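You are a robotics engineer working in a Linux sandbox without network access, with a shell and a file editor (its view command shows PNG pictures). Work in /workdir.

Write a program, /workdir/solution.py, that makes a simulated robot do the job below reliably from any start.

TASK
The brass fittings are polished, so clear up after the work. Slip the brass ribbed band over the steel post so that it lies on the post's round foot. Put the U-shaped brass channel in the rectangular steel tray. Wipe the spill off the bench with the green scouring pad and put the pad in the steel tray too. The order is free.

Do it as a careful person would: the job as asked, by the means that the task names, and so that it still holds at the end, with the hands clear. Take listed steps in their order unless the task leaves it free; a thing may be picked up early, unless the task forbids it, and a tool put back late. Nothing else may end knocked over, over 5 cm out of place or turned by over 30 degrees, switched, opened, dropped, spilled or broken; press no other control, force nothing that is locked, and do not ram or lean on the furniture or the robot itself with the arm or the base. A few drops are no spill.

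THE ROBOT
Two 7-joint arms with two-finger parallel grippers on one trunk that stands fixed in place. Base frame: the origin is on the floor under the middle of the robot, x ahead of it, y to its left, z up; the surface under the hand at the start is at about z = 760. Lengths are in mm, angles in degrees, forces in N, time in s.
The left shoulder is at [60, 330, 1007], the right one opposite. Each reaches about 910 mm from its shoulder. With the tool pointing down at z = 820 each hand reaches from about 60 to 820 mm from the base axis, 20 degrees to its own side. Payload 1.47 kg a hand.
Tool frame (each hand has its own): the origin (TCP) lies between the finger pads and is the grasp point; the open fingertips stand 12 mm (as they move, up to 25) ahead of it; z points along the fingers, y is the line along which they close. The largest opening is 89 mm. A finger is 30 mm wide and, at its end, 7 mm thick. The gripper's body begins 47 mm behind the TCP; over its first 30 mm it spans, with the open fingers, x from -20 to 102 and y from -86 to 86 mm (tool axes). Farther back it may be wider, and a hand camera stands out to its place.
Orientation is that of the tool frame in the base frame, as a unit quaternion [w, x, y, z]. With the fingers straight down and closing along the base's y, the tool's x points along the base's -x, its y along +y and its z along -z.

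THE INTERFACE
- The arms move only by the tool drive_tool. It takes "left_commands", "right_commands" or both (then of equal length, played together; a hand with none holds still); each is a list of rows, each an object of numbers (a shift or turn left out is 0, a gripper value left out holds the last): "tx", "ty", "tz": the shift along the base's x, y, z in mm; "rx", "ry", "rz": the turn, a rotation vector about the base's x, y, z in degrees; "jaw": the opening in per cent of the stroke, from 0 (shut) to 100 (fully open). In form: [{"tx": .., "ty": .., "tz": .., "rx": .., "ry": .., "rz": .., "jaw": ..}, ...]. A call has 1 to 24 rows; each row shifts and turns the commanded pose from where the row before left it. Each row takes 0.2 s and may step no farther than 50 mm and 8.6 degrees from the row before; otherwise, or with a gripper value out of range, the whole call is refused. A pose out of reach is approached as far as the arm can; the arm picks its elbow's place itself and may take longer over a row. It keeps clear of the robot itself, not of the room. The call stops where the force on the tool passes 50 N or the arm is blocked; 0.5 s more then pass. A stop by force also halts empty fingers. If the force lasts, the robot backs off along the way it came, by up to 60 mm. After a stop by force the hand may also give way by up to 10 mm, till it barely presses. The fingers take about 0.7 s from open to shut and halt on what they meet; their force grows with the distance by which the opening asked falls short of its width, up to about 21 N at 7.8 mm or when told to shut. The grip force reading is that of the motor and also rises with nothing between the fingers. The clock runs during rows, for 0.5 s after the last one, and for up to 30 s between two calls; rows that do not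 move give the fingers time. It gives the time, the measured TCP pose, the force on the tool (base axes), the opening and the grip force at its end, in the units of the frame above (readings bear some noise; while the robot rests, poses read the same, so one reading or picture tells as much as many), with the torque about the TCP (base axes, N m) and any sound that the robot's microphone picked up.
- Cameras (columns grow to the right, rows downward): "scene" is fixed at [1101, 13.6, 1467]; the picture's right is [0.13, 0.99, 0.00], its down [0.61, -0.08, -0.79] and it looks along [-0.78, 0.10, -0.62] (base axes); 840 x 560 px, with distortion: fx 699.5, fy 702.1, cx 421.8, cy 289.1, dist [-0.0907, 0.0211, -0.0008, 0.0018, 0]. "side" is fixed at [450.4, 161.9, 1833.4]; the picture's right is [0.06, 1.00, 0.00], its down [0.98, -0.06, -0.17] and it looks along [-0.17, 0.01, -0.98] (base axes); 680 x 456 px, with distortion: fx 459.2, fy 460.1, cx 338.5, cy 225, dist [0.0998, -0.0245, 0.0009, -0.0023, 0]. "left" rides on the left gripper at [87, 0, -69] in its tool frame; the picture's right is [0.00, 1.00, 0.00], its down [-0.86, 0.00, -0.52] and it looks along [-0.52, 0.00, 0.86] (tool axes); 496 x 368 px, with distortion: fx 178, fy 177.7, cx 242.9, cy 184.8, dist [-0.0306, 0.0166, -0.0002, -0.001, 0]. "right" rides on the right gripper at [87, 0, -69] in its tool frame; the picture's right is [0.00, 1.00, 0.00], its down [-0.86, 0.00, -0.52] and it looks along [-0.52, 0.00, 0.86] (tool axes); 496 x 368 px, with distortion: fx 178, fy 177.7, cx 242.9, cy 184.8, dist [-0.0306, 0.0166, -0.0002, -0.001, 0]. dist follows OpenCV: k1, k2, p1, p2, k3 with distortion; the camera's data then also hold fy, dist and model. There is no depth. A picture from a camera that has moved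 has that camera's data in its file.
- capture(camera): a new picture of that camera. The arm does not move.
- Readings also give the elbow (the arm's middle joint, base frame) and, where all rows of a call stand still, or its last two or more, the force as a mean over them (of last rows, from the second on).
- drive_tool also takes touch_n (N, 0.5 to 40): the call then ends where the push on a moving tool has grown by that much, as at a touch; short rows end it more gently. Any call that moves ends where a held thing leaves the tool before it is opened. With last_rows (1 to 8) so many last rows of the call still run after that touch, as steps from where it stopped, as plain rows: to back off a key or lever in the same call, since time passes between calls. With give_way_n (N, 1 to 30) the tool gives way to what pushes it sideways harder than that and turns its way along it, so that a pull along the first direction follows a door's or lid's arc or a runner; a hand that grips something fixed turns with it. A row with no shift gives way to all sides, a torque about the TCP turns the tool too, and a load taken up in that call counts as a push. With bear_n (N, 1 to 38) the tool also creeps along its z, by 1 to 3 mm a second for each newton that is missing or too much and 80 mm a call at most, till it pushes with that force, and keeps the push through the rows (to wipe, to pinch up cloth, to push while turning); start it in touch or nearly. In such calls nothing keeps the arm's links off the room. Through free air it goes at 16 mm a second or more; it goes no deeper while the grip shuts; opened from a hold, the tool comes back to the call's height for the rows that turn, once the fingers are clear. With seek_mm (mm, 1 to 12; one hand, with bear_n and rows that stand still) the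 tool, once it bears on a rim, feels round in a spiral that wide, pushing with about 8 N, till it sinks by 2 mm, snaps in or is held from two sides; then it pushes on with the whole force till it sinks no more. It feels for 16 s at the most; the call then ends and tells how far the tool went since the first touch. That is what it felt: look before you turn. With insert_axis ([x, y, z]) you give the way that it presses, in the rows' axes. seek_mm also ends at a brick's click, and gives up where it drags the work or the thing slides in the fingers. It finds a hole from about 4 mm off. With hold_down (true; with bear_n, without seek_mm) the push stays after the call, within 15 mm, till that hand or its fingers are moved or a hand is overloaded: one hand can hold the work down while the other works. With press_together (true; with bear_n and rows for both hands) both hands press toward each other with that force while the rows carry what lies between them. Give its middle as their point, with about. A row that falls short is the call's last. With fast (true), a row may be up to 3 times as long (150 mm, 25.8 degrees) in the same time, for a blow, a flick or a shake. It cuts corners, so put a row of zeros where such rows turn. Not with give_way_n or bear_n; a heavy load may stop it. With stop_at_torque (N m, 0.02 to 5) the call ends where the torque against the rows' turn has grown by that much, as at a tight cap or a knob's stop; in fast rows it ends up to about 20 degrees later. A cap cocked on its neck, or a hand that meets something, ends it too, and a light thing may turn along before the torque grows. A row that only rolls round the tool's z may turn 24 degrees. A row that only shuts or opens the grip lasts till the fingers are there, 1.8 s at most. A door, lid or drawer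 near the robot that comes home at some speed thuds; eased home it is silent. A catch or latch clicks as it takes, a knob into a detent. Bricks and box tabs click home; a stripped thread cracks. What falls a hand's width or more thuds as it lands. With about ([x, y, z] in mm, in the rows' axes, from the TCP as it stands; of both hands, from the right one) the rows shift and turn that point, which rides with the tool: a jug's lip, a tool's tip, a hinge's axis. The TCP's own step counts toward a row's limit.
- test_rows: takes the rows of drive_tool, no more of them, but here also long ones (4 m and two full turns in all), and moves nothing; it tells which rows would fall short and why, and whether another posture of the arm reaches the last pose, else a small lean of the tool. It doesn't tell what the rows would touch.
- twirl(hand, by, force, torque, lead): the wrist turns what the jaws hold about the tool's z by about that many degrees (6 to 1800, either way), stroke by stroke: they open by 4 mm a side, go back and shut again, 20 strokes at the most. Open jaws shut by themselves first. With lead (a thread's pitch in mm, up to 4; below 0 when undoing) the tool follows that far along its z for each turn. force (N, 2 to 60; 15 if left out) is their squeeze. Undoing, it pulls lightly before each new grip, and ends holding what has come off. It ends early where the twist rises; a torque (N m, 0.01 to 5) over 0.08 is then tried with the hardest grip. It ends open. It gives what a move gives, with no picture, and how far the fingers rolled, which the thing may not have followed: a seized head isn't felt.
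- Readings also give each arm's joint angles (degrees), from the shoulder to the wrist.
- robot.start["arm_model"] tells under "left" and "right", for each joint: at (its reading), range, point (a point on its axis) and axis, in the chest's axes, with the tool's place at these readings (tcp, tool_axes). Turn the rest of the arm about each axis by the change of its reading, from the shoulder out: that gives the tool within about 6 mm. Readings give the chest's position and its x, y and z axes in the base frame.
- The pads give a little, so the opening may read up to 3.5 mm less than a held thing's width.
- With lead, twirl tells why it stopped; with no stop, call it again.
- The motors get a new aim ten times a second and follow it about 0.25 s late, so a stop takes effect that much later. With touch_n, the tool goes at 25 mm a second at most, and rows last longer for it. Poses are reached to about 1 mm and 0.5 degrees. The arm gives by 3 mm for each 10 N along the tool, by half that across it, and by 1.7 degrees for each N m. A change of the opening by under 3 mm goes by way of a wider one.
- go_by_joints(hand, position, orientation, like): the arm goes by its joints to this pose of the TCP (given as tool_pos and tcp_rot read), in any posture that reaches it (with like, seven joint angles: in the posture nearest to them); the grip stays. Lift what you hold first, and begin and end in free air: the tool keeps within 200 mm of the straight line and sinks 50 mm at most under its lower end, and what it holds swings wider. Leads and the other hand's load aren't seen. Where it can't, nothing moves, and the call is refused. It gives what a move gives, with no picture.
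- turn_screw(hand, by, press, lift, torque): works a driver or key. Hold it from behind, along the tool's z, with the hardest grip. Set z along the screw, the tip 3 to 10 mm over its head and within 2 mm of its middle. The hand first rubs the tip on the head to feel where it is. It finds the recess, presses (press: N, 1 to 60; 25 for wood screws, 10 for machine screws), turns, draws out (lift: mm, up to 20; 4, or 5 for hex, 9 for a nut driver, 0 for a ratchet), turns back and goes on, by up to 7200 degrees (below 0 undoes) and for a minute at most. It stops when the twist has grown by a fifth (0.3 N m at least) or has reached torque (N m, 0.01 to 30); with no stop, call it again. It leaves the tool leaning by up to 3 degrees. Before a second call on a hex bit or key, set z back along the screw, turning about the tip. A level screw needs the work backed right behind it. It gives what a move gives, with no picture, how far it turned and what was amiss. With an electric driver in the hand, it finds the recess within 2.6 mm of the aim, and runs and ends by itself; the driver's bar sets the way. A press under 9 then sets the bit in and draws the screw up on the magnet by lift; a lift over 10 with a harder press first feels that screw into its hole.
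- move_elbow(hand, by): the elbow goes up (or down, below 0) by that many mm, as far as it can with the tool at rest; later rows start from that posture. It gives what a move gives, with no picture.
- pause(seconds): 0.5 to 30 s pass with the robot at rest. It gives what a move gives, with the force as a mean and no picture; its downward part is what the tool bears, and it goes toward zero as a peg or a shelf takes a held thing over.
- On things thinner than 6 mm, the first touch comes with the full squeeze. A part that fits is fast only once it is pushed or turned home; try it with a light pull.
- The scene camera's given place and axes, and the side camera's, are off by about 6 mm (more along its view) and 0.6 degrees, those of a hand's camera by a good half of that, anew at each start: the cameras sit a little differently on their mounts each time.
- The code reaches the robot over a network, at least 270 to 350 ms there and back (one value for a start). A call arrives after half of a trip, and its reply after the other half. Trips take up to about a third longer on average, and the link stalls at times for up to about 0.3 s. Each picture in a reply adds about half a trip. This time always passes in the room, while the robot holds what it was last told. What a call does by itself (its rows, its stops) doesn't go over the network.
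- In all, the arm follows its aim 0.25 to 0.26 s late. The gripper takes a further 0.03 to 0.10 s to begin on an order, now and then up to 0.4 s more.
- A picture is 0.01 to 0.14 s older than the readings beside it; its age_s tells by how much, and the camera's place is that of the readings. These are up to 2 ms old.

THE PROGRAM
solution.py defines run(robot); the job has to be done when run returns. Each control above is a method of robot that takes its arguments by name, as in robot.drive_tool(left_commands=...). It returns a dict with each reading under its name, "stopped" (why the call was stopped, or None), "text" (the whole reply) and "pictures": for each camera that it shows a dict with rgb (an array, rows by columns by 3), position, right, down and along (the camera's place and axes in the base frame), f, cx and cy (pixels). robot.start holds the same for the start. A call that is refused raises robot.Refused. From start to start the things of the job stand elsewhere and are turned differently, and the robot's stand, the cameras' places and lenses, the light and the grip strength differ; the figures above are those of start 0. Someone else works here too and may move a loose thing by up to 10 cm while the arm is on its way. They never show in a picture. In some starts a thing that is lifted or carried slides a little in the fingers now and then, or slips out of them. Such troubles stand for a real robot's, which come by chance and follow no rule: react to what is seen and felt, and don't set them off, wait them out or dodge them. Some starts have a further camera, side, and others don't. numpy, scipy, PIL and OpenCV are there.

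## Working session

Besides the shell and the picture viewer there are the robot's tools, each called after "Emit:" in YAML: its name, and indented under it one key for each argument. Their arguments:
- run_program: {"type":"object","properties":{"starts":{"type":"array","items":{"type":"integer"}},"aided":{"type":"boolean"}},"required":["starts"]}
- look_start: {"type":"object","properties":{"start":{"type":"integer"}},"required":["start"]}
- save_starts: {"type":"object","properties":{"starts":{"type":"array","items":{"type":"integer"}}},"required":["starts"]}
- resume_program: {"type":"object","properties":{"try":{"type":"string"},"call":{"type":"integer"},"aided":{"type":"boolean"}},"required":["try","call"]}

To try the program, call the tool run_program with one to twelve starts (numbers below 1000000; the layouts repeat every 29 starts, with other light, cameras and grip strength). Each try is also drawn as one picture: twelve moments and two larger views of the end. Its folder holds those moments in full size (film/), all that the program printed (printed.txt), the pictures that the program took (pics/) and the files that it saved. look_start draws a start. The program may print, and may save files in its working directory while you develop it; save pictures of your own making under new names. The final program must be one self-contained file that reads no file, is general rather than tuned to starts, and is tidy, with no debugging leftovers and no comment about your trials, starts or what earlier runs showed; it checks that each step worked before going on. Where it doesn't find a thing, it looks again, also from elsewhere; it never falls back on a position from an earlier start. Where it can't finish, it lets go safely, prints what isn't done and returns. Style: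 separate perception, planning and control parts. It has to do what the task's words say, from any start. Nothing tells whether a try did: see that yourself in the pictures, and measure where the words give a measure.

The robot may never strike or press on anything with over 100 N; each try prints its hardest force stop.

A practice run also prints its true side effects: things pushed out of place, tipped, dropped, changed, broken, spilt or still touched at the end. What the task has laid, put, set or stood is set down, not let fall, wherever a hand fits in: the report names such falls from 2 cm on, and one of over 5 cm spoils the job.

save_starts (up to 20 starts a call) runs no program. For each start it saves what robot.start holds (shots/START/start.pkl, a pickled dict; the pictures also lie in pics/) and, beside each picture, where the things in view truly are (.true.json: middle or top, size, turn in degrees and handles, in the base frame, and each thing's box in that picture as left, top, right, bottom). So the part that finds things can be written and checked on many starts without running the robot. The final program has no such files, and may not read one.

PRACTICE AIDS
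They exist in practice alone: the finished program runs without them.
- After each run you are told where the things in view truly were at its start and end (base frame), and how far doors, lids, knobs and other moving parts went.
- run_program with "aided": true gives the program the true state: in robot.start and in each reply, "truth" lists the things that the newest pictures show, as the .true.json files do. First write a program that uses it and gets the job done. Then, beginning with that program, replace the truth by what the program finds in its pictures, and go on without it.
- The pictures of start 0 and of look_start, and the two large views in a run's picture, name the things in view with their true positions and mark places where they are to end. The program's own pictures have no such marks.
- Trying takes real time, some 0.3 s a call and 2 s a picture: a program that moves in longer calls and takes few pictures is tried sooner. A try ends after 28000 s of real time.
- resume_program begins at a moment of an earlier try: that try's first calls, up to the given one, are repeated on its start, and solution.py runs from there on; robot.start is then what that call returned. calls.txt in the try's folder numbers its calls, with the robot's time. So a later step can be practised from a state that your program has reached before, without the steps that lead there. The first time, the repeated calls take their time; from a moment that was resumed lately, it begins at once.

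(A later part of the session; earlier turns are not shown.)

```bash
        self.hand.move(pose_at(np.r_[self.scene.post.position[:2], TRAVEL_Z + 40] + 40 * heading(seat.yaw), seat.yaw))
        if self.scene.find("band", [self.look()], self.scene.post.position) is None or not self.scene.band_on_post():
            raise Setback("the band doesn't show on the post's foot")

    def take_pad(self):
        grasp = self.reach_for("pad", plan_pad_grasp)
        if not 1 < self.hand.feel_down(grasp.pose.position[2] - 12) < 24:
            raise Setback("the fingers didn't come to rest on the pad")
        self.hand.pinch()
        self.grasp = grasp
        self.carry(self.hand.pose.at_height(CARRY_Z + PAD_HANG), step=10.0)
        self.hand.settle()

    def wet_spots(self):
        """Looks at the place of the spill from close by, past the hanging pad."""
        middle = np.r_[self.spill_area.mean(axis=0)[:2], CARRY_Z + PAD_HANG]
        load = pad_points(PAD_HANG)
        self.carry_to("pad", plan_inspection(self.scene, middle, np.r_[hand_points(self.hand.opening), load]), load)
        view = self.look()
        wet, seen = self.scene.wet_spots([view.without(self.hand.pose.carry(load))], self.spill_area)
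        if seen < 0.9:
            raise Setback("the place of the spill can't be seen")
        return wet

    def wipe(self):
        z = BENCH_Z + fingertip_reach(self.hand.opening) + PAD_THICKNESS
        points = np.concatenate([hand_points(self.hand.opening), pad_points(30)])
        wet = self.wet_spots()
        for _ in range(4):
            if len(wet) < DRY_AREA:
                break
            strokes = plan_strokes(self.scene, wet, points, z)
            self.carry_to("pad", strokes[0].at_height(CARRY_Z + PAD_HANG), pad_points(PAD_HANG))
            if self.hand.feel_down(z - 10) > 22:
                raise Setback("the pad met something above the spill")
            for end in strokes[1:]:
                self.check_hold()
                self.hand.move(end.at_height(self.hand.pose.position[2]), step=10.0, bear_n=PAD_FORCE)
            self.carry(self.hand.pose.at_height(CARRY_Z + PAD_HANG), step=10.0)
            self.hand.settle()
            wet = self.wet_spots()
        self.wiped = len(wet) < DRY_AREA

    def wipe_and_stow_pad(self):
        self.take_pad()
        if not self.wiped and self.spill_area is not None:
            self.wipe()
        depth = fingertip_reach(self.hand.opening) + PAD_THICKNESS
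        self.put_in_tray("pad", pad_points(PAD_HANG), pad_points(depth), depth, [0.0, -10.0, -20.0])

    # ---- the whole ----

    def undone(self):
        """What the last survey has shown to be left to do, by the thing that it takes."""
        scene = self.scene
        if scene is None or scene.post is None or scene.tray is None:
            return {"post": "the post and the tray haven't both been found, so the job isn't known to be done"}
        parts = (("channel", scene.in_tray("channel"), "the channel isn't in the tray"),
                 ("band", scene.band_on_post(), "the band isn't on the post"),
                 ("pad", scene.in_tray("pad"), "the pad isn't in the tray"),
                 ("spill", self.wiped, "the spill isn't known to be wiped up"))
        return {name: text for name, done, text in parts if not done}

    def work(self):
        steps = {"channel": self.stow_channel, "band": self.thread_band, "pad": self.wipe_and_stow_pad}
        attempts = dict.fromkeys(steps, 0)
        for _ in range(3 * ATTEMPTS):
            try:
                self.recover()
                self.survey()
                needed = set(self.undone())
                if "spill" in needed and self.spill_area is not None:
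                    needed.add("pad")
                possible = [name for name in steps
                            if name in needed and self.scene.things[name] is not None and attempts[name] < ATTEMPTS]
                if not possible:
                    return
                for name in possible:
                    attempts[name] += 1
                    steps[name]()
            except (Setback, self.robot.Refused) as setback:
                print(f"Setback: {setback}")


def run(robot):
    right = Hand(robot, "right")
    right.swing_to(PARKED, like=right.joints)
    job = Job(robot)
    job.work()
    print("\n".join(f"Not done: {text}." for text in job.undone().values()) or "The job is done.")
E
cat >> src/d_plan.py <<'E'


def plan_inspection(scene, middle, points):
    """A pose that has the camera, and not the fingers, over the given place."""
    obstacles = Obstacles(scene, "pad")
    poses = [pose_at(middle + 75 * heading(yaw), yaw) for yaw in range(0, 360, 15)]
    return cheapest([(obstacles.crowding(pose, points) + strain(pose) + abs(pose.yaw + 90)
                      + max(scene.edge + 50 - pose.position[0], 0) ** 2, pose) for pose in poses])
E
cat > devtail.py <<'E'


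# ---- development only ----
import pickle as _pk, time as _tm, traceback as _tb
np.set_printoptions(precision=1, suppress=True, linewidth=200)
_LOG = open("log.txt", "w", buffering=1)
_S = {"n": 0, "truth": {}, "t": 0}
_NAMES = {"post": "ring post", "tray": "steel tray", "band": "brass ribbed band", "channel": "brass channel", "pad": "scouring pad"}
def _log(*a): print(*a, file=_LOG)
def _truth(rep):
    for t in rep.get("truth") or []:
        if "centre" in t and t["name"] in _NAMES.values():
            old = _S["truth"].get(t["name"])
            if old is None or np.abs(np.subtract(old["centre"], t["centre"])).max() > 2:
                _log("      TRUTH", t["name"], t["centre"], t.get("yaw"))
            _S["truth"][t["name"]] = t
class _Robot:
    def __init__(s, r):
        s._r = r; s.start = r.start; s.Refused = r.Refused; _truth(r.start)
        if "left_tool_pos" not in s.start: s.start = r.pause(seconds=0.5)
    def __getattr__(s, name):
        def call(**k):
            _S["n"] += 1
            try: rep = getattr(s._r, name)(**k)
            except Exception as e:
                _log(_S["n"], name, "REFUSED", e); raise
            if name == "capture":
                _log(_S["n"], "capture", k["camera"]); _truth(rep)
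            elif "left_tool_pos" in rep:
                rows = k.get("left_commands", [])
                _log(_S["n"], f"t={rep['time']:.0f}", name[:5], len(rows), {a: b for a, b in k.items() if a.endswith("_n")} or "",
                     [r["jaw"] for r in rows if "jaw" in r] or "", np.array(rep["left_tool_pos"]), "F", np.array(rep["left_wrist_force"]),
                     "op", rep["left_opening"], rep["left_grasp_force"], np.round(rep["left_joint angles"]).astype(int), (rep["stopped"] or "")[:130],
                     *[l[:150] for l in rep["text"].split("\n") if "sound" in l or "hear" in l])
            return rep
        return call
def _err(name, t):
    T = _S["truth"].get(_NAMES[name])
    if t is None: return "None"
    s = f"{t.position} yaw {t.yaw:.0f} up {t.axes[2,2]:.2f} s={t.score:.2f}"
    if T: s += f" ERR {t.position - T['centre']} {(t.yaw - T.get('yaw', 0) + 90) % 180 - 90:.0f}"
    return s
def _wrap(owner, name, after):
    f = owner[name] if isinstance(owner, dict) else getattr(owner, name)
    def g(*a, **k):
        t = _tm.process_time(); r = f(*a, **k); after(r, _tm.process_time() - t, *a, **k); return r
    owner.__setitem__(name, g) if isinstance(owner, dict) else setattr(owner, name, g)
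_G = globals()
_wrap(Scene, "find", lambda r, t, s, name, *a: _log(f"   find {name} {_err(name, r)} [{t:.1f}s]"))
_wrap(_G, "refit_brass", lambda r, t, kind, *a: _log(f"   refit {kind} {_err(kind, r)}"))
_wrap(_G, "find_pad", lambda r, t, *a: _log(f"   find_pad {_err('pad', r)}"))
_wrap(_G, "refit_held_band", lambda r, t, v, b: _log(f"   held {_err('band', r)} moved {(r.position - b.position) @ b.axes} turned {Rotation.from_matrix(b.axes.T @ r.axes).as_rotvec(degrees=True)}"))
_wrap(Scene, "wet_spots", lambda r, t, *a: _log(f"   wet {len(r[0])} seen {r[1]:.2f}"))
_wrap(Scene, "find_spill", lambda r, t, s, *a: _log("   spill", None if s.spill is None else (len(s.spill) * 6.25, s.spill.mean(0)), "edge", s.edge))
for _n in [n for n in _G if n.startswith("plan_") or n == "calibrate"]:
    _wrap(_G, _n, lambda r, t, *a, _n=_n, **k: _log(f"   {_n} [{t:.1f}s]", str(r).replace("position=array", "").replace("np.float64", "")[:330]))
_wrap(Job, "look", lambda r, t, *a: _pk.dump((r.name, r.picture, r.hand, a[0].corrections.get(r.name)), open(f"v_{_S['n']:03d}_{r.name}.pkl", "wb")))
_init = Setback.__init__
Setback.__init__ = lambda s, m: (_log("SETBACK", m), _init(s, m))[1]
_run = run
def run(robot):
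    try: _run(_Robot(robot))
    except Exception:
        _log(_tb.format_exc()); raise
E
cat > build.sh <<'E'
#!/bin/sh
cat src/a_*.py src/b_*.py src/c_*.py src/d_*.py src/e_*.py > final.py
if [ "$1" = dev ]; then cat final.py devtail.py > solution.py; else cp final.py solution.py; fi
python3 -c "import solution" && wc -l solution.py
E
chmod +x build.sh; ./build.sh dev
sed -i "s/\[bc\]_/[bcde]_/" pdev.py
cat > t5.py <<'E'
from pdev import *
for s in STARTS:
    V=calibrated(s);S=[V[k] for k in V if k[-2]=='s']
    f=f'viz/scene{s}.pkl'
    t=time.time();sc=Scene(S);print(s,'scene',round(time.time()-t,1),{k:(v.position,round(v.score,2)) for k,v in sc.things.items()})
    t=time.time();g=plan_channel_grasp(sc);print('  chan',g,time.time()-t)
    held=g.pose.holding(sc.things['channel']);load=load_points('channel',held);pts=np.r_[hand_points(80),load]
    t=time.time();p=plan_tray_place(sc,'channel',pts,785,[0],False);print('  place',p,(p.position-sc.tray.position)@sc.tray.axes,Obstacles(sc,'channel').gaps(p,pts),time.time()-t)
    t=time.time();r=plan_route(g.pose.at_height(836),p.at_height(836),pts,Obstacles(sc,'channel','clutter'));print('  route',[(np.round(q.position),round(q.yaw)) for q in r],time.time()-t)
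    sc.things['channel']=p.placing(held)
    g=plan_band_grasp(sc,43);print('  band',g,Obstacles(sc,'band').gaps(g.pose,hand_points(89)),strain(g.pose))
    th=plan_threading(sc);print('  thread',th)
    sc.things['band']=Thing(sc.post.position+(0,0,14.5),np.eye(3),1)
    print('  pad',plan_pad_grasp(sc))
    pts=np.r_[hand_points(10),pad_points(30)]
    t=time.time();st=plan_strokes(sc,sc.spill,pts,792);print('  strokes',st[0].yaw,[np.round(q.position[:2]-sc.spill.mean(0)[:2]) for q in st],time.time()-t)
    print('  insp',plan_inspection(sc,np.r_[sc.spill.mean(0)[:2],875],pts))
    p=plan_tray_place(sc,'pad',np.r_[hand_points(44),pad_points(32)],796,[0,-10,-20],True);print('  padplace',p,(p.position-sc.tray.position)@sc.tray.axes,Obstacles(sc,'pad').gaps(p,pts),strain(p))
E
python3 t5.py 2>&1 | sed 's/array//g;s/np.float64//g;s/position=//g'
```

```text
1451 solution.py
1 scene 12.6 {'post': (([599.55,  41.  , 766.  ]), 0.71), 'tray': (([ 507.95, -192.9 ,  764.  ]), 0.58), 'band': (([406.71, 498.77, 774.5 ]), 0.91), 'channel': (([416.75, 335.27, 780.  ]), 0.97), 'pad': (([720.35, 368.64, 763.5 ]), 0.92)}
  chan Grasp(pose=Pose(([416.75, 335.27, 781.52]), yaw=-121.96454554907778, tilt=0), opening=80.0, width=60.0) 0.05522489547729492
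  place Pose(([ 448.  , -195.36,  785.  ]), yaw=-177.6511891151237, tilt=0) [-60.   0.  21.] [187.98 167.14  23.57  32.49 577.47 500.  ] 0.3837704658508301
  route [(([ 448., -195.,  836.]), -178)] 0.04977869987487793
  band Grasp(pose=Pose(([406.45, 500.25, 782.08]), yaw=-80.0, tilt=43), opening=89.0, width=82.0) [458.1  425.47 581.48 215.59 648.37 231.8 ] 0.0
  thread Pose(([599.55,  45.5 , 787.09]), yaw=-90.0, tilt=47.0)
  pad Grasp(pose=Pose(([708.61, 371.16, 790.43]), yaw=-102.09479427337646, tilt=0.0), opening=44.0, width=10.5)
  strokes -120.0 [([-14.,  67.]), ([-52., -24.]), ([ 8., 57.]), ([-33., -38.]), ([29., 46.]), ([-17., -57.]), ([47., 31.]), ([  3., -69.]), ([54.,  5.])] 0.3642616271972656
  insp Pose(([448.07,  46.82, 875.  ]), yaw=-104.99999999999997, tilt=0.0)
  padplace Pose(([ 547.51, -181.27,  796.  ]), yaw=-177.6511891151237, tilt=-10) [40. 10. 32.] [154.96 123.17  25.    64.47 132.99  25.  ] 0.0
2 scene 13.8 {'post': (([550.5 ,  89.73, 766.  ]), 0.77), 'tray': (([ 472.06, -162.44,  764.  ]), 0.64), 'band': (([557.34, 227.43, 774.5 ]), 0.91), 'channel': (([417.6 , 319.09, 780.  ]), 0.99), 'pad': (([670.31, 417.93, 763.5 ]), 0.92)}
  chan Grasp(pose=Pose(([417.6 , 319.09, 781.52]), yaw=-90.99936235554445, tilt=0), opening=80.0, width=60.0) 0.06011605262756348
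  place Pose(([ 422.53, -128.58,  785.  ]), yaw=-214.3561779927639, tilt=0) [60. -0. 21.] [149.8  132.91  23.48  31.8  260.99 478.33] 0.3667900562286377
  route [(([418., 319., 836.]), -91), (([396., 105., 836.]), -150), (([397.,  70., 836.]), -160), (([ 423., -129.,  836.]), -214), (([ 423., -129.,  836.]), -214)] 0.07052063941955566
  band Grasp(pose=Pose(([556.83, 228.84, 782.08]), yaw=-70.0, tilt=43), opening=89.0, width=82.0) [ 90.91  61.96 224.69  15.53 293.67  85.93] 2.561488685923964
  thread Pose(([550.11,  94.21, 787.09]), yaw=-85.00000000000001, tilt=47.0)
  pad Grasp(pose=Pose(([658.54, 420.28, 790.43]), yaw=-101.30996417999268, tilt=0.0), opening=44.0, width=10.5)
  strokes -120.0 [([-14.,  67.]), ([-52., -24.]), ([ 8., 57.]), ([-33., -37.]), ([29., 46.]), ([-17., -57.]), ([47., 31.]), ([  3., -69.]), ([54.,  5.])] 0.29204440116882324
  insp Pose(([417.5 ,  94.22, 875.  ]), yaw=-89.99999999999999, tilt=0.0)
  padplace Pose(([ 505.09, -185.01,  796.  ]), yaw=-214.3561779927639, tilt=0) [-40.   0.  32.] [188.19 173.37  32.95  52.93 182.88  22.99] 0.2890099008510498
4 scene 10.9 {'post': (([550.56,  40.16, 766.  ]), 0.72), 'tray': (([ 430.34, -159.86,  764.  ]), 0.52), 'band': (([503.92, 471.54, 774.5 ]), 0.92), 'channel': (([388.02, 312.77, 780.  ]), 0.98), 'pad': (([671.57, 367.81, 763.5 ]), 0.93)}
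  chan Grasp(pose=Pose(([388.02, 312.77, 781.52]), yaw=-163.54687791614163, tilt=0), opening=80.0, width=60.0) 0.05002093315124512
  place Pose(([ 371.19, -149.83,  785.  ]), yaw=-189.62089022631505, tilt=0) [60. -0. 21.] [169.4  149.88  23.48  32.13 523.29 465.8 ] 0.36575865745544434
  route [(([ 371., -150.,  836.]), -190)] 0.04720139503479004
  band Grasp(pose=Pose(([503.66, 473.01, 782.08]), yaw=-80.00000000000001, tilt=43), opening=89.0, width=82.0) [405.   372.91 515.98 104.66 579.28  89.47] 0.0
  thread Pose(([550.56,  44.66, 787.09]), yaw=-90.00000000000001, tilt=47.0)
  pad Grasp(pose=Pose(([659.86, 370.41, 790.43]), yaw=-102.52883052825928, tilt=0.0), opening=44.0, width=10.5)
  strokes -105.0 [([-31.,  62.]), ([-45., -36.]), ([-7., 61.]), ([-27., -55.]), ([15., 55.]), ([ -4., -61.]), ([37., 48.]), ([ 18., -67.]), ([56., 28.])] 0.3067128658294678
  insp Pose(([398.67,  46.58, 875.  ]), yaw=-104.99999999999997, tilt=0.0)
  padplace Pose(([ 489.5 , -169.89,  796.  ]), yaw=-189.62089022631505, tilt=0) [-60.   0.  32.] [146.07 119.92  28.98  54.43 128.9   44.47] 0.0
5 scene 13.2 {'post': (([499.89,  90.02, 766.  ]), 0.72), 'tray': (([ 407.1 , -180.95,  764.  ]), 0.6), 'band': (([477.08, 463.27, 774.5 ]), 0.95), 'channel': (([346.13, 300.38, 780.  ]), 0.99), 'pad': (([620.21, 418.36, 763.5 ]), 0.9)}
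  chan Grasp(pose=Pose(([346.13, 300.38, 781.52]), yaw=-143.4351480103613, tilt=0), opening=80.0, width=60.0) 0.05057048797607422
  place Pose(([ 347.19, -184.32,  785.  ]), yaw=-176.781858448939, tilt=0) [-60.   0.  21.] [221.36 197.9   23.57 179.27 549.75 539.23] 0.4251387119293213
  route [(([ 347., -184.,  836.]), -177)] 0.05580496788024902
  band Grasp(pose=Pose(([476.82, 464.75, 782.08]), yaw=-80.0, tilt=43), opening=89.0, width=82.0) [340.83 309.85 525.   133.86 598.37  47.44] 0.0
  thread Pose(([499.89,  94.52, 787.09]), yaw=-90.00000000000001, tilt=47.0)
  pad Grasp(pose=Pose(([608.49, 420.91, 790.43]), yaw=-102.26476860046387, tilt=0.0), opening=44.0, width=10.5)
  strokes -120.00000000000001 [([-13.,  67.]), ([-52., -25.]), ([ 8., 57.]), ([-33., -37.]), ([28., 45.]), ([-18., -58.]), ([48., 32.]), ([  2., -69.]), ([54.,  7.])] 0.4620859622955322
  insp Pose(([347.83,  97.44, 875.  ]), yaw=-105.0, tilt=0.0)
  padplace Pose(([ 457.02, -178.14,  796.  ]), yaw=-176.781858448939, tilt=0) [50. -0. 32.] [180.31 170.    34.47 107.24 178.48  32.5 ] 0.0
14 scene 15.2 {'post': (([550.17,  88.87, 766.  ]), 0.72), 'tray': (([ 473.63, -131.57,  764.  ]), 0.6), 'band': (([556.52, 477.92, 774.5 ]), 0.93), 'channel': (([529.7 , 207.34, 780.  ]), 0.98), 'pad': (([670.12, 416.88, 763.5 ]), 0.91)}
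  chan Grasp(pose=Pose(([529.7 , 207.34, 781.52]), yaw=-229.8742791667412, tilt=0), opening=80.0, width=60.0) 0.05452442169189453
  place Pose(([ 416.33, -113.77,  785.  ]), yaw=-197.25268427647478, tilt=0) [60.  0. 21.] [141.4  124.48  23.57 187.26 493.32 461.82] 0.4084036350250244
  route [(([524., 242., 836.]), -230), (([524., 242., 836.]), -230), (([487., 230., 836.]), -227), (([453., 210., 836.]), -224), (([426., 182., 836.]), -221), (([407., 148., 836.]), -218), (([397., 111., 836.]), -215), (([396.,  72., 836.]), -212), (([ 416., -114.,  836.]), -197), (([ 416., -114.,  836.]), -197)] 0.07118058204650879
  band Grasp(pose=Pose(([556.26, 479.4 , 782.08]), yaw=-79.99999999999999, tilt=43), opening=89.0, width=82.0) [351.4  320.4  483.59 101.93 548.14  24.43] 0.0
  thread Pose(([549.77,  93.36, 787.09]), yaw=-84.99999999999999, tilt=47.0)
  pad Grasp(pose=Pose(([658.36, 419.23, 790.43]), yaw=-101.30992221832275, tilt=0.0), opening=44.0, width=10.5)
  strokes -105.0 [([-33.,  61.]), ([-47., -36.]), ([-9., 61.]), ([-27., -53.]), ([14., 54.]), ([ -5., -59.]), ([36., 48.]), ([ 18., -65.]), ([57., 34.])] 0.4735221862792969
  insp Pose(([417.14,  93.37, 875.  ]), yaw=-89.99999999999999, tilt=0.0)
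  padplace Pose(([ 530.93, -149.36,  796.  ]), yaw=-197.25268427647478, tilt=0) [-60.   0.  32.] [155.61 135.41  28.48  98.86 144.92  43.45] 0.0
16 scene 12.6 {'post': (([550.49,  90.76, 766.  ]), 0.72), 'tray': (([ 455.39, -153.49,  764.  ]), 0.57), 'band': (([377.46, 577.2 , 774.5 ]), 0.95), 'channel': (([565.33, 200.43, 780.  ]), 0.98), 'pad': (([670.3 , 418.55, 763.5 ]), 0.92)}
  chan Grasp(pose=Pose(([565.33, 200.43, 781.52]), yaw=-94.68179673203174, tilt=0), opening=80.0, width=60.0) 0.04644465446472168
  place Pose(([434.2 , -97.35, 785.  ]), yaw=-249.32056281556487, tilt=0) [60. -0. 21.] [135.85 118.72  23.48  32.13 565.53 473.25] 0.3824923038482666
  route [(([571., 244., 836.]), -95), (([571., 244., 836.]), -95), (([534., 245., 836.]), -107), (([498., 236., 836.]), -120), (([464., 220., 836.]), -133), (([436., 195., 836.]), -145), (([414., 165., 836.]), -158), (([401., 130., 836.]), -171), (([396.,  94., 836.]), -183), (([399.,  56., 836.]), -196), (([434., -97., 836.]), -249), (([434., -97., 836.]), -249)] 0.07258963584899902
  band Grasp(pose=Pose(([377.2 , 578.68, 782.08]), yaw=-80.0, tilt=43), opening=89.0, width=82.0) [483.14 450.98 580.3  189.56 621.44 220.85] 0.0
  thread Pose(([550.1 ,  95.24, 787.09]), yaw=-85.0, tilt=47.0)
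  pad Grasp(pose=Pose(([658.53, 420.9 , 790.43]), yaw=-101.30993270874023, tilt=0.0), opening=44.0, width=10.5)
  strokes -120.00000000000001 [([-14.,  66.]), ([-52., -23.]), ([ 8., 57.]), ([-33., -37.]), ([28., 45.]), ([-16., -55.]), ([47., 30.]), ([  4., -67.]), ([54.,  5.])] 0.3100709915161133
  insp Pose(([417.81,  94.77, 875.  ]), yaw=-90.00000000000003, tilt=0.0)
  padplace Pose(([ 473.04, -200.27,  796.  ]), yaw=-249.32056281556484, tilt=0) [-50.  -0.  32.] [205.73 198.41  32.95  52.93 208.41  32.95] 0.0
```

Emit:
run_program:
  starts: [0,16]
  aided: true

```text
start 0: the program ran to its end; ended at 661 s after 279 calls; force stops 0; side effects: none; picture: runs/007_start0/film.png
truly, at the start (base frame, mm): brass ribbed band middle [399.0, 459.0, 775.0], turned 39.0 degrees; ring post top [500.0, 40.0, 766.0], turned -90.0 degrees; brass channel middle [393.0, 247.0, 780.0], turned 4.0 degrees; steel tray middle [397.0, -144.0, 780.0], turned 14.0 degrees; scouring pad middle [620.0, 369.0, 765.0]; steel tray top [397.0, -144.0, 764.0], turned -76.0 degrees; ring post middle [500.0, 40.0, 843.0], turned -90.0 degrees; rusty plate middle [646.0, 18.0, 761.0], turned -90.0 degrees; stone chip middle [659.0, 408.0, 765.0], turned -161.0 degrees; stone chip middle [658.0, 344.0, 763.0], turned -125.0 degrees; stone chip middle [648.0, 265.0, 767.0], turned -33.0 degrees; scrap plate middle [646.0, 108.0, 761.0], turned -90.0 degrees; stone chip middle [668.0, 282.0, 764.0], turned -17.0 degrees; stone chip middle [617.0, 617.0, 763.0], turned 69.0 degrees; stone chip middle [660.0, 230.0, 768.0], turned -59.0 degrees; stone chip middle [715.0, 365.0, 762.0], turned -72.0 degrees
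truly, at the end (base frame, mm): brass ribbed band middle [502.0, 41.0, 781.0], turned 25.0 degrees; ring post top [500.0, 40.0, 766.0], turned -90.0 degrees; brass channel middle [339.0, -159.0, 784.0], turned 14.0 degrees; steel tray middle [397.0, -144.0, 780.0], turned 14.0 degrees; scouring pad middle [439.0, -141.0, 771.0]; steel tray top [397.0, -144.0, 764.0], turned -76.0 degrees; ring post middle [500.0, 40.0, 843.0], turned -90.0 degrees; rusty plate middle [646.0, 18.0, 761.0], turned -90.0 degrees; scrap plate middle [646.0, 108.0, 761.0], turned -90.0 degrees; angle iron middle [649.0, 191.0, 777.0], turned 171.0 degrees; wire brush middle [500.0, -700.0, 780.0], turned 0.0 degrees
Setback: the band doesn't show on the post's foot
Setback: the pad doesn't show in the tray
Setback: the pad doesn't stay in place
Setback: the pad is no longer where it was
Setback: the pad is no longer where it was
Setback: the pad is no longer where it was
Not done: the pad isn't in the tray.
Not done: the spill isn't known to be wiped up.

start 16: the program ran to its end; ended at 671 s after 316 calls; force stops 0; side effects: none; picture: runs/007_start16/film.png
truly, at the start (base frame, mm): brass ribbed band middle [377.0, 577.0, 775.0], turned -160.0 degrees; ring post top [550.0, 90.0, 766.0], turned -90.0 degrees; brass channel middle [565.0, 200.0, 780.0], turned 85.0 degrees; steel tray middle [453.0, -157.0, 780.0], turned -69.0 degrees; scouring pad middle [670.0, 419.0, 765.0]; steel tray top [453.0, -157.0, 764.0], turned -159.0 degrees; ring post middle [550.0, 90.0, 843.0], turned -90.0 degrees; stone chip middle [698.0, 315.0, 767.0], turned -33.0 degrees; stone chip middle [710.0, 280.0, 768.0], turned -59.0 degrees; stone chip middle [718.0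, 332.0, 764.0], turned -17.0 degrees; angle iron middle [699.0, 241.0, 777.0], turned 171.0 degrees; stone chip middle [709.0, 458.0, 765.0], turned -161.0 degrees; stone chip middle [745.0, 309.0, 763.0], turned 16.0 degrees; stone chip middle [751.0, 358.0, 763.0], turned -40.0 degrees; stone chip middle [749.0, 277.0, 765.0], turned -80.0 degrees; stone chip middle [767.0, 329.0, 763.0], turned -1.0 degrees
truly, at the end (base frame, mm): brass ribbed band middle [549.0, 91.0, 781.0], turned -165.0 degrees; ring post top [550.0, 90.0, 766.0], turned -90.0 degrees; brass channel middle [433.0, -96.0, 784.0], turned -69.0 degrees; steel tray middle [453.0, -157.0, 780.0], turned -69.0 degrees; scouring pad middle [473.0, -213.0, 773.0]; steel tray top [453.0, -157.0, 764.0], turned -159.0 degrees; stone chip middle [708.0, 394.0, 763.0], turned -125.0 degrees; stone chip middle [709.0, 460.0, 764.0], turned -167.0 degrees; stone chip middle [698.0, 315.0, 767.0], turned -33.0 degrees; stone chip middle [718.0, 332.0, 764.0], turned -17.0 degrees; stone chip middle [710.0, 280.0, 768.0], turned -59.0 degrees; stone chip middle [751.0, 358.0, 763.0], turned -40.0 degrees; angle iron middle [699.0, 241.0, 777.0], turned 171.0 degrees; stone chip middle [765.0, 415.0, 762.0], turned -72.0 degrees; stone chip middle [745.0, 309.0, 763.0], turned 16.0 degrees; stone chip middle [767.0, 329.0, 763.0], turned -1.0 degrees
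Setback: the band doesn't show on the post's foot
Setback: the pad is no longer where it was
Setback: the pad doesn't stay in place
Setback: the pad doesn't stay in place
Setback: the pad doesn't stay in place
Not done: the spill isn't known to be wiped up.
```

```bash
cd /workdir; head -150 runs/007_start0/log.txt | cut -c1-190 | grep -v "capture\|drive [0-9]*   \[" ; grep -n "wet\|spill" runs/007_start0/log.txt | cut -c1-150
```

```text
      TRUTH brass ribbed band [399.0, 459.0, 775.0] 39.0
      TRUTH brass channel [393.0, 247.0, 780.0] 4.0
      TRUTH steel tray [397.0, -144.0, 780.0] 14.0
      TRUTH scouring pad [620.0, 369.0, 765.0] None
      TRUTH ring post [500.0, 40.0, 843.0] -90.0
1 t=3 go_by 0   [ 433.1  414.  1106.7] F [-0.4 -0.3  0.3] op 88.8 0.0 [-59 -24  36 112  14  88 154] 
2 t=4 drive 1  [100.0] [ 433.2  414.1 1106.7] F [-0.3 -0.4 -0.5] op 88.8 0.0 [-59 -24  36 112  14  88 154] 
3 t=6 go_by 0   [ 480.1  519.7 1059.6] F [ 1.  -0.2 -1.2] op 88.8 0.1 [-25  -4   1 106   0  78 136] 
   calibrate [11.8s] {'left': array([ 1.2,  3. , -2.6, -0. , -0.4, -0.3]), 'scene': array([-10.4,  -1.1,   6.2,   0.4,  -0.3,   0.6])}
   find post [500.   39.3 766. ] yaw 0 up 1.00 s=0.72 ERR [ -0.   -0.7 -77. ] -90 [1.7s]
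   find tray [ 397.3 -143.8  764. ] yaw 13 up 1.00 s=0.53 ERR [  0.3   0.2 -16. ] -1 [7.6s]
   find band [399.1 458.3 774.5] yaw 0 up 1.00 s=0.96 ERR [ 0.1 -0.7 -0.5] -39 [1.7s]
   find channel [392.9 246.7 780. ] yaw 4 up 1.00 s=0.99 ERR [-0.1 -0.3  0. ] -0 [1.8s]
   find_pad [619.9 367.6 763.5] yaw -13 up 1.00 s=0.89 ERR [-0.1 -1.4 -1.5] -13
   find pad [619.9 367.6 763.5] yaw -13 up 1.00 s=0.89 ERR [-0.1 -1.4 -1.5] -13 [1.7s]
   spill (5568.75, array([367.5, 119.2, 760. ])) edge 276.0
   find channel [392.8 245.6 780. ] yaw 4 up 1.00 s=0.98 ERR [-0.2 -1.4  0. ] -0 [0.2s]
   find post [500.6  39.3 766. ] yaw 0 up 1.00 s=0.77 ERR [  0.6  -0.7 -77. ] -90 [0.1s]
   plan_channel_grasp [0.1s] Grasp(pose=Pose(([392.8, 245.6, 781.5]), yaw=-176.19109076392726, tilt=0), opening=80.0, width=60.0)
17 t=57 drive 1  [89.88764044943821] [393.7 248.9 990.7] F [-0.7 -0.3 -0.1] op 79.9 0.1 [-19 -29  28 137  14  70  76] 
   refit channel [392.3 246.1 780. ] yaw 3 up 1.00 s=0.99 ERR [-0.7 -0.9  0. ] -1
23 t=68 drive 13 {'touch_n': 4.0}  [393.3 245.8 783.4] F [ 1.1 -0.4 -1.2] op 79.9 0.0 [ -6  -2  20 155   1  27  17] 
24 t=70 drive 1  [0.0] [393.4 245.6 783.7] F [1.1 0.1 0.3] op 60.1 20.8 [ -6  -2  20 155   1  27  17] 
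   plan_tray_place [0.5s] Pose(([ 339. , -157.8,  785.5]), yaw=-166.5045328826059, tilt=(0.0))
   plan_route [0.0s] [Pose(([392.8, 245.6, 836.5]), yaw=(-176.19109076392726), tilt=(0.0)), Pose(([349.8,  77.8, 836.5]), yaw=(-172.0909235578988), tilt=(0.0)), Pose(([345.1,  44. , 836.5]),
      TRUTH brass channel [339.0, -158.0, 829.0] 14.0
   find tray [ 399.3 -144.6  764. ] yaw 14 up 1.00 s=0.55 ERR [  2.3  -0.6 -16. ] -0 [3.5s]
29 t=85 drive 13 {'touch_n': 4.0}  [ 339.2 -158.8  794.5] F [0.1 0.4 1.1] op 60.1 21.0 [ 30  35  34 105 -26  48  91] stopped in row 11 (left hand): the force on the tool changed by as much a
30 t=86 drive 1  [89.88764044943821] [ 339.2 -158.8  794.5] F [ 0.  -0.4 -0.4] op 79.5 0.1 [ 30  35  34 105 -26  48  91] 
      TRUTH brass channel [339.0, -159.0, 784.0] 14.0
   find channel [ 337.3 -156.6  784. ] yaw -166 up 1.00 s=0.96 ERR [-1.7  2.4  0. ] 0 [0.1s]
   find band [399.3 457.9 774.5] yaw 0 up 1.00 s=0.94 ERR [ 0.3 -1.1 -0.5] -39 [0.2s]
   find post [500.7  39.3 766. ] yaw 0 up 1.00 s=0.76 ERR [  0.7  -0.7 -77. ] -90 [0.1s]
   plan_band_grasp [0.1s] Grasp(pose=Pose(([399. , 459.4, 782.1]), yaw=-79.99999999999999, tilt=43.0), opening=89.0, width=82.0)
38 t=100 drive 1  [100.0] [399.5 460.4 990.7] F [ 0.4 -0.1  0.2] op 88.3 0.0 [-21 -21   0 134   0  67  89] 
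   refit band [399.7 458.  774.5] yaw 2 up 1.00 s=0.92 ERR [ 0.7 -1.  -0.5] -37
43 t=110 drive 13 {'touch_n': 4.0}  [398.7 458.7 782.6] F [-0.8 -0.1  0.2] op 88.3 0.0 [-21  19 -20 133  47  66  25] 
44 t=112 drive 1  [0.0] [398.5 458.9 782.6] F [-0.1  0.6  0.1] op 80.0 20.7 [-21  19 -20 133  47  66  25] 
   plan_threading [0.1s] Pose(([500.4,  43.8, 787.1]), yaw=-95.00000000000003, tilt=47.0)
   plan_route [0.0s] [Pose(([511.7, 173.3, 837.1]), yaw=-95.00000000000003, tilt=47.0)]
      TRUTH brass ribbed band [512.0, 176.0, 958.0] 25.0
   find post [500.6  39.2 766. ] yaw 0 up 1.00 s=0.73 ERR [  0.6  -0.8 -77. ] -90 [0.1s]
      TRUTH brass ribbed band [500.0, 45.0, 959.0] 25.0
   held [500.7  47.9 958.2] yaw -95 up 1.00 s=0.76 ERR [ 0.7  2.9 -0.8] 60 moved [-6.3 -0.  -1.9] turned [ 2.6 -0.6 -0. ]
53 t=131 drive 24 {'touch_n': 4.0}  [500.7  41.1 849.9] F [-0.2 -0.5  0.9] op 80.0 21.2 [ 11  18   9 123  66  48  54] 
54 t=135 drive 15 {'touch_n': 4.0}  [500.6  40.2 792.1] F [ 0.1  1.3 -1.8] op 80.0 20.2 [ 10  26  10 122  70  44  46] stopped in row 14 (left hand): the force on the tool changed by as much 
55 t=136 drive 1  [100.0] [500.8  40.2 792.4] F [ 0.2 -0.4 -0.3] op 88.9 0.0 [ 10  26  10 122  70  44  46] 
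      TRUTH brass ribbed band [502.0, 41.0, 781.0] 25.0
   find band None [0.6s]
SETBACK the band doesn't show on the post's foot
62 t=147 drive 1  [100.0] [ 497.9    0.5 1057.5] F [0.6 0.1 0.1] op 88.9 0.0 [ 25  14  14  84  -4  82 124] 
63 t=150 go_by 0   [ 481.   518.2 1060.1] F [-0.5  0.7 -0.1] op 88.9 0.0 [-23  -4  -1 106   0  78 136] 
   find post [500.1  39.4 766. ] yaw 0 up 1.00 s=0.69 ERR [  0.1  -0.6 -77. ] -90 [1.0s]
   find tray [ 397.5 -144.1  764. ] yaw 14 up 1.00 s=0.53 ERR [  0.5  -0.1 -16. ] -0 [5.1s]
   find band [500.6  40.6 780.5] yaw 0 up 1.00 s=0.85 ERR [-1.4 -0.4 -0.5] -25 [1.2s]
   find channel [ 337.6 -158.3  784. ] yaw 15 up 1.00 s=0.94 ERR [-1.4  0.7  0. ] 1 [2.1s]
   find_pad [619.9 367.7 763.5] yaw -12 up 1.00 s=0.89 ERR [-0.1 -1.3 -1.5] -12
   find pad [619.9 367.7 763.5] yaw -12 up 1.00 s=0.89 ERR [-0.1 -1.3 -1.5] -12 [1.0s]
   spill (6062.5, array([366.9, 119.2, 760. ])) edge 276.0
   find_pad [620.2 368.5 763.5] yaw -13 up 1.00 s=0.87 ERR [ 0.2 -0.5 -1.5] -13
   find pad [620.2 368.5 763.5] yaw -13 up 1.00 s=0.87 ERR [ 0.2 -0.5 -1.5] -13 [0.0s]
   find post [500.8  39.3 766. ] yaw 0 up 1.00 s=0.69 ERR [  0.8  -0.7 -77. ] -90 [0.1s]
   plan_pad_grasp [0.0s] Grasp(pose=Pose(([608.5, 371.2, 790.4]), yaw=-102.9946231842041, tilt=0.0), opening=44.0, width=10.5)
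77 t=184 drive 1  [49.438202247191015] [619.4 369.3 991.1] F [0.4 0.3 0.4] op 43.9 0.1 [-12  17  10  91  -3  72  92] 
   find_pad [620.1 371.8 763.5] yaw -12 up 1.00 s=0.85 ERR [ 0.1  2.8 -1.5] -12
84 t=195 drive 13 {'touch_n': 4.0}  [609.1 371.3 789.6] F [-0.2  0.7  2.6] op 44.4 0.1 [-12  29   8 109  -5  43  76] stopped in row 13 (left hand): the force on the tool changed by as much a
85 t=198 drive 7 {'bear_n': 8.0} [0] [611.7 371.4 792.3] F [1.8 0.3 8.5] op 10.8 19.0 [-12  29   8 109  -5  42  76] 
   plan_inspection [0.0s] Pose(([347.7,  46.7, 875. ]), yaw=-104.99999999999999, tilt=0.0)
   plan_route [0.0s] [Pose(([347.7,  46.7, 875. ]), yaw=-104.99999999999999, tilt=0.0)]
      TRUTH scouring pad [349.0, 45.0, 840.0] None
   wet 6512 seen 1.00
   plan_strokes [0.3s] [Pose(([330.8, 182.5, 792. ]), yaw=(-104.99999999999997), tilt=(0.0)), Pose(([316.9,  83.7, 792. ]), yaw=(-104.99999999999997), tilt=(0.0)), Pose(([355.5, 180.5, 792. 
   plan_route [0.0s] [Pose(([330.8, 182.5, 875. ]), yaw=(-104.99999999999997), tilt=(0.0))]
92 t=216 drive 19 {'touch_n': 4.0}  [330.7 180.8 794.4] F [0.  0.1 1.9] op 9.5 15.8 [  8 -10  22 161   8  29  98] stopped in row 19 (left hand): the force on the tool changed by as much as w
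93 t=218 drive 10 {'bear_n': 8.0}  [316.9  85.  792.7] F [-0.2  3.   9.2] op 9.5 16.7 [ 13  -2  31 152   1  30 118] 
94 t=222 drive 11 {'bear_n': 8.0}  [354.9 178.6 792.9] F [-0.6 -2.8  7.1] op 9.5 16.2 [  6  -6  22 157   5  29  99] 
95 t=225 drive 12 {'bear_n': 8.0}  [337.4  67.7 792.7] F [0.2 3.4 8.3] op 9.5 16.5 [ 13   3  30 147  -4  30 121] 
96 t=228 drive 12 {'bear_n': 8.0}  [379.4 172.4 792.6] F [-1.4 -3.1  8.8] op 9.5 16.7 [  5  -1  22 152   1  29 100] 
26:   spill (5568.75, array([367.5, 119.2, 760. ])) edge 276.0
116:   spill (6062.5, array([366.9, 119.2, 760. ])) edge 276.0
142:   wet 6512 seen 1.00
162:   wet 491 seen 1.00
177:   wet 12 seen 1.00
214:   spill (1925.0, array([ 337.6, -280.5,  760. ])) edge 276.0
230:   spill (3656.25, array([ 372.8, -268.9,  760. ])) edge 276.0
296:   spill (1637.5, array([ 412.1, -258.7,  760. ])) edge 276.0
312:   spill (3400.0, array([ 379.4, -267.6,  760. ])) edge 276.0
352:   spill (3668.75, array([ 382.8, -268.1,  760. ])) edge 276.0
377:   spill (3500.0, array([ 376.4, -270. ,  760. ])) edge 276.0
393:   spill (3612.5, array([ 377.2, -268. ,  760. ])) edge 273.0
433:   spill (1575.0, array([ 343.8, -280.8,  760. ])) edge 276.0
449:   spill (2912.5, array([ 371.2, -269.8,  760. ])) edge 276.0
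```

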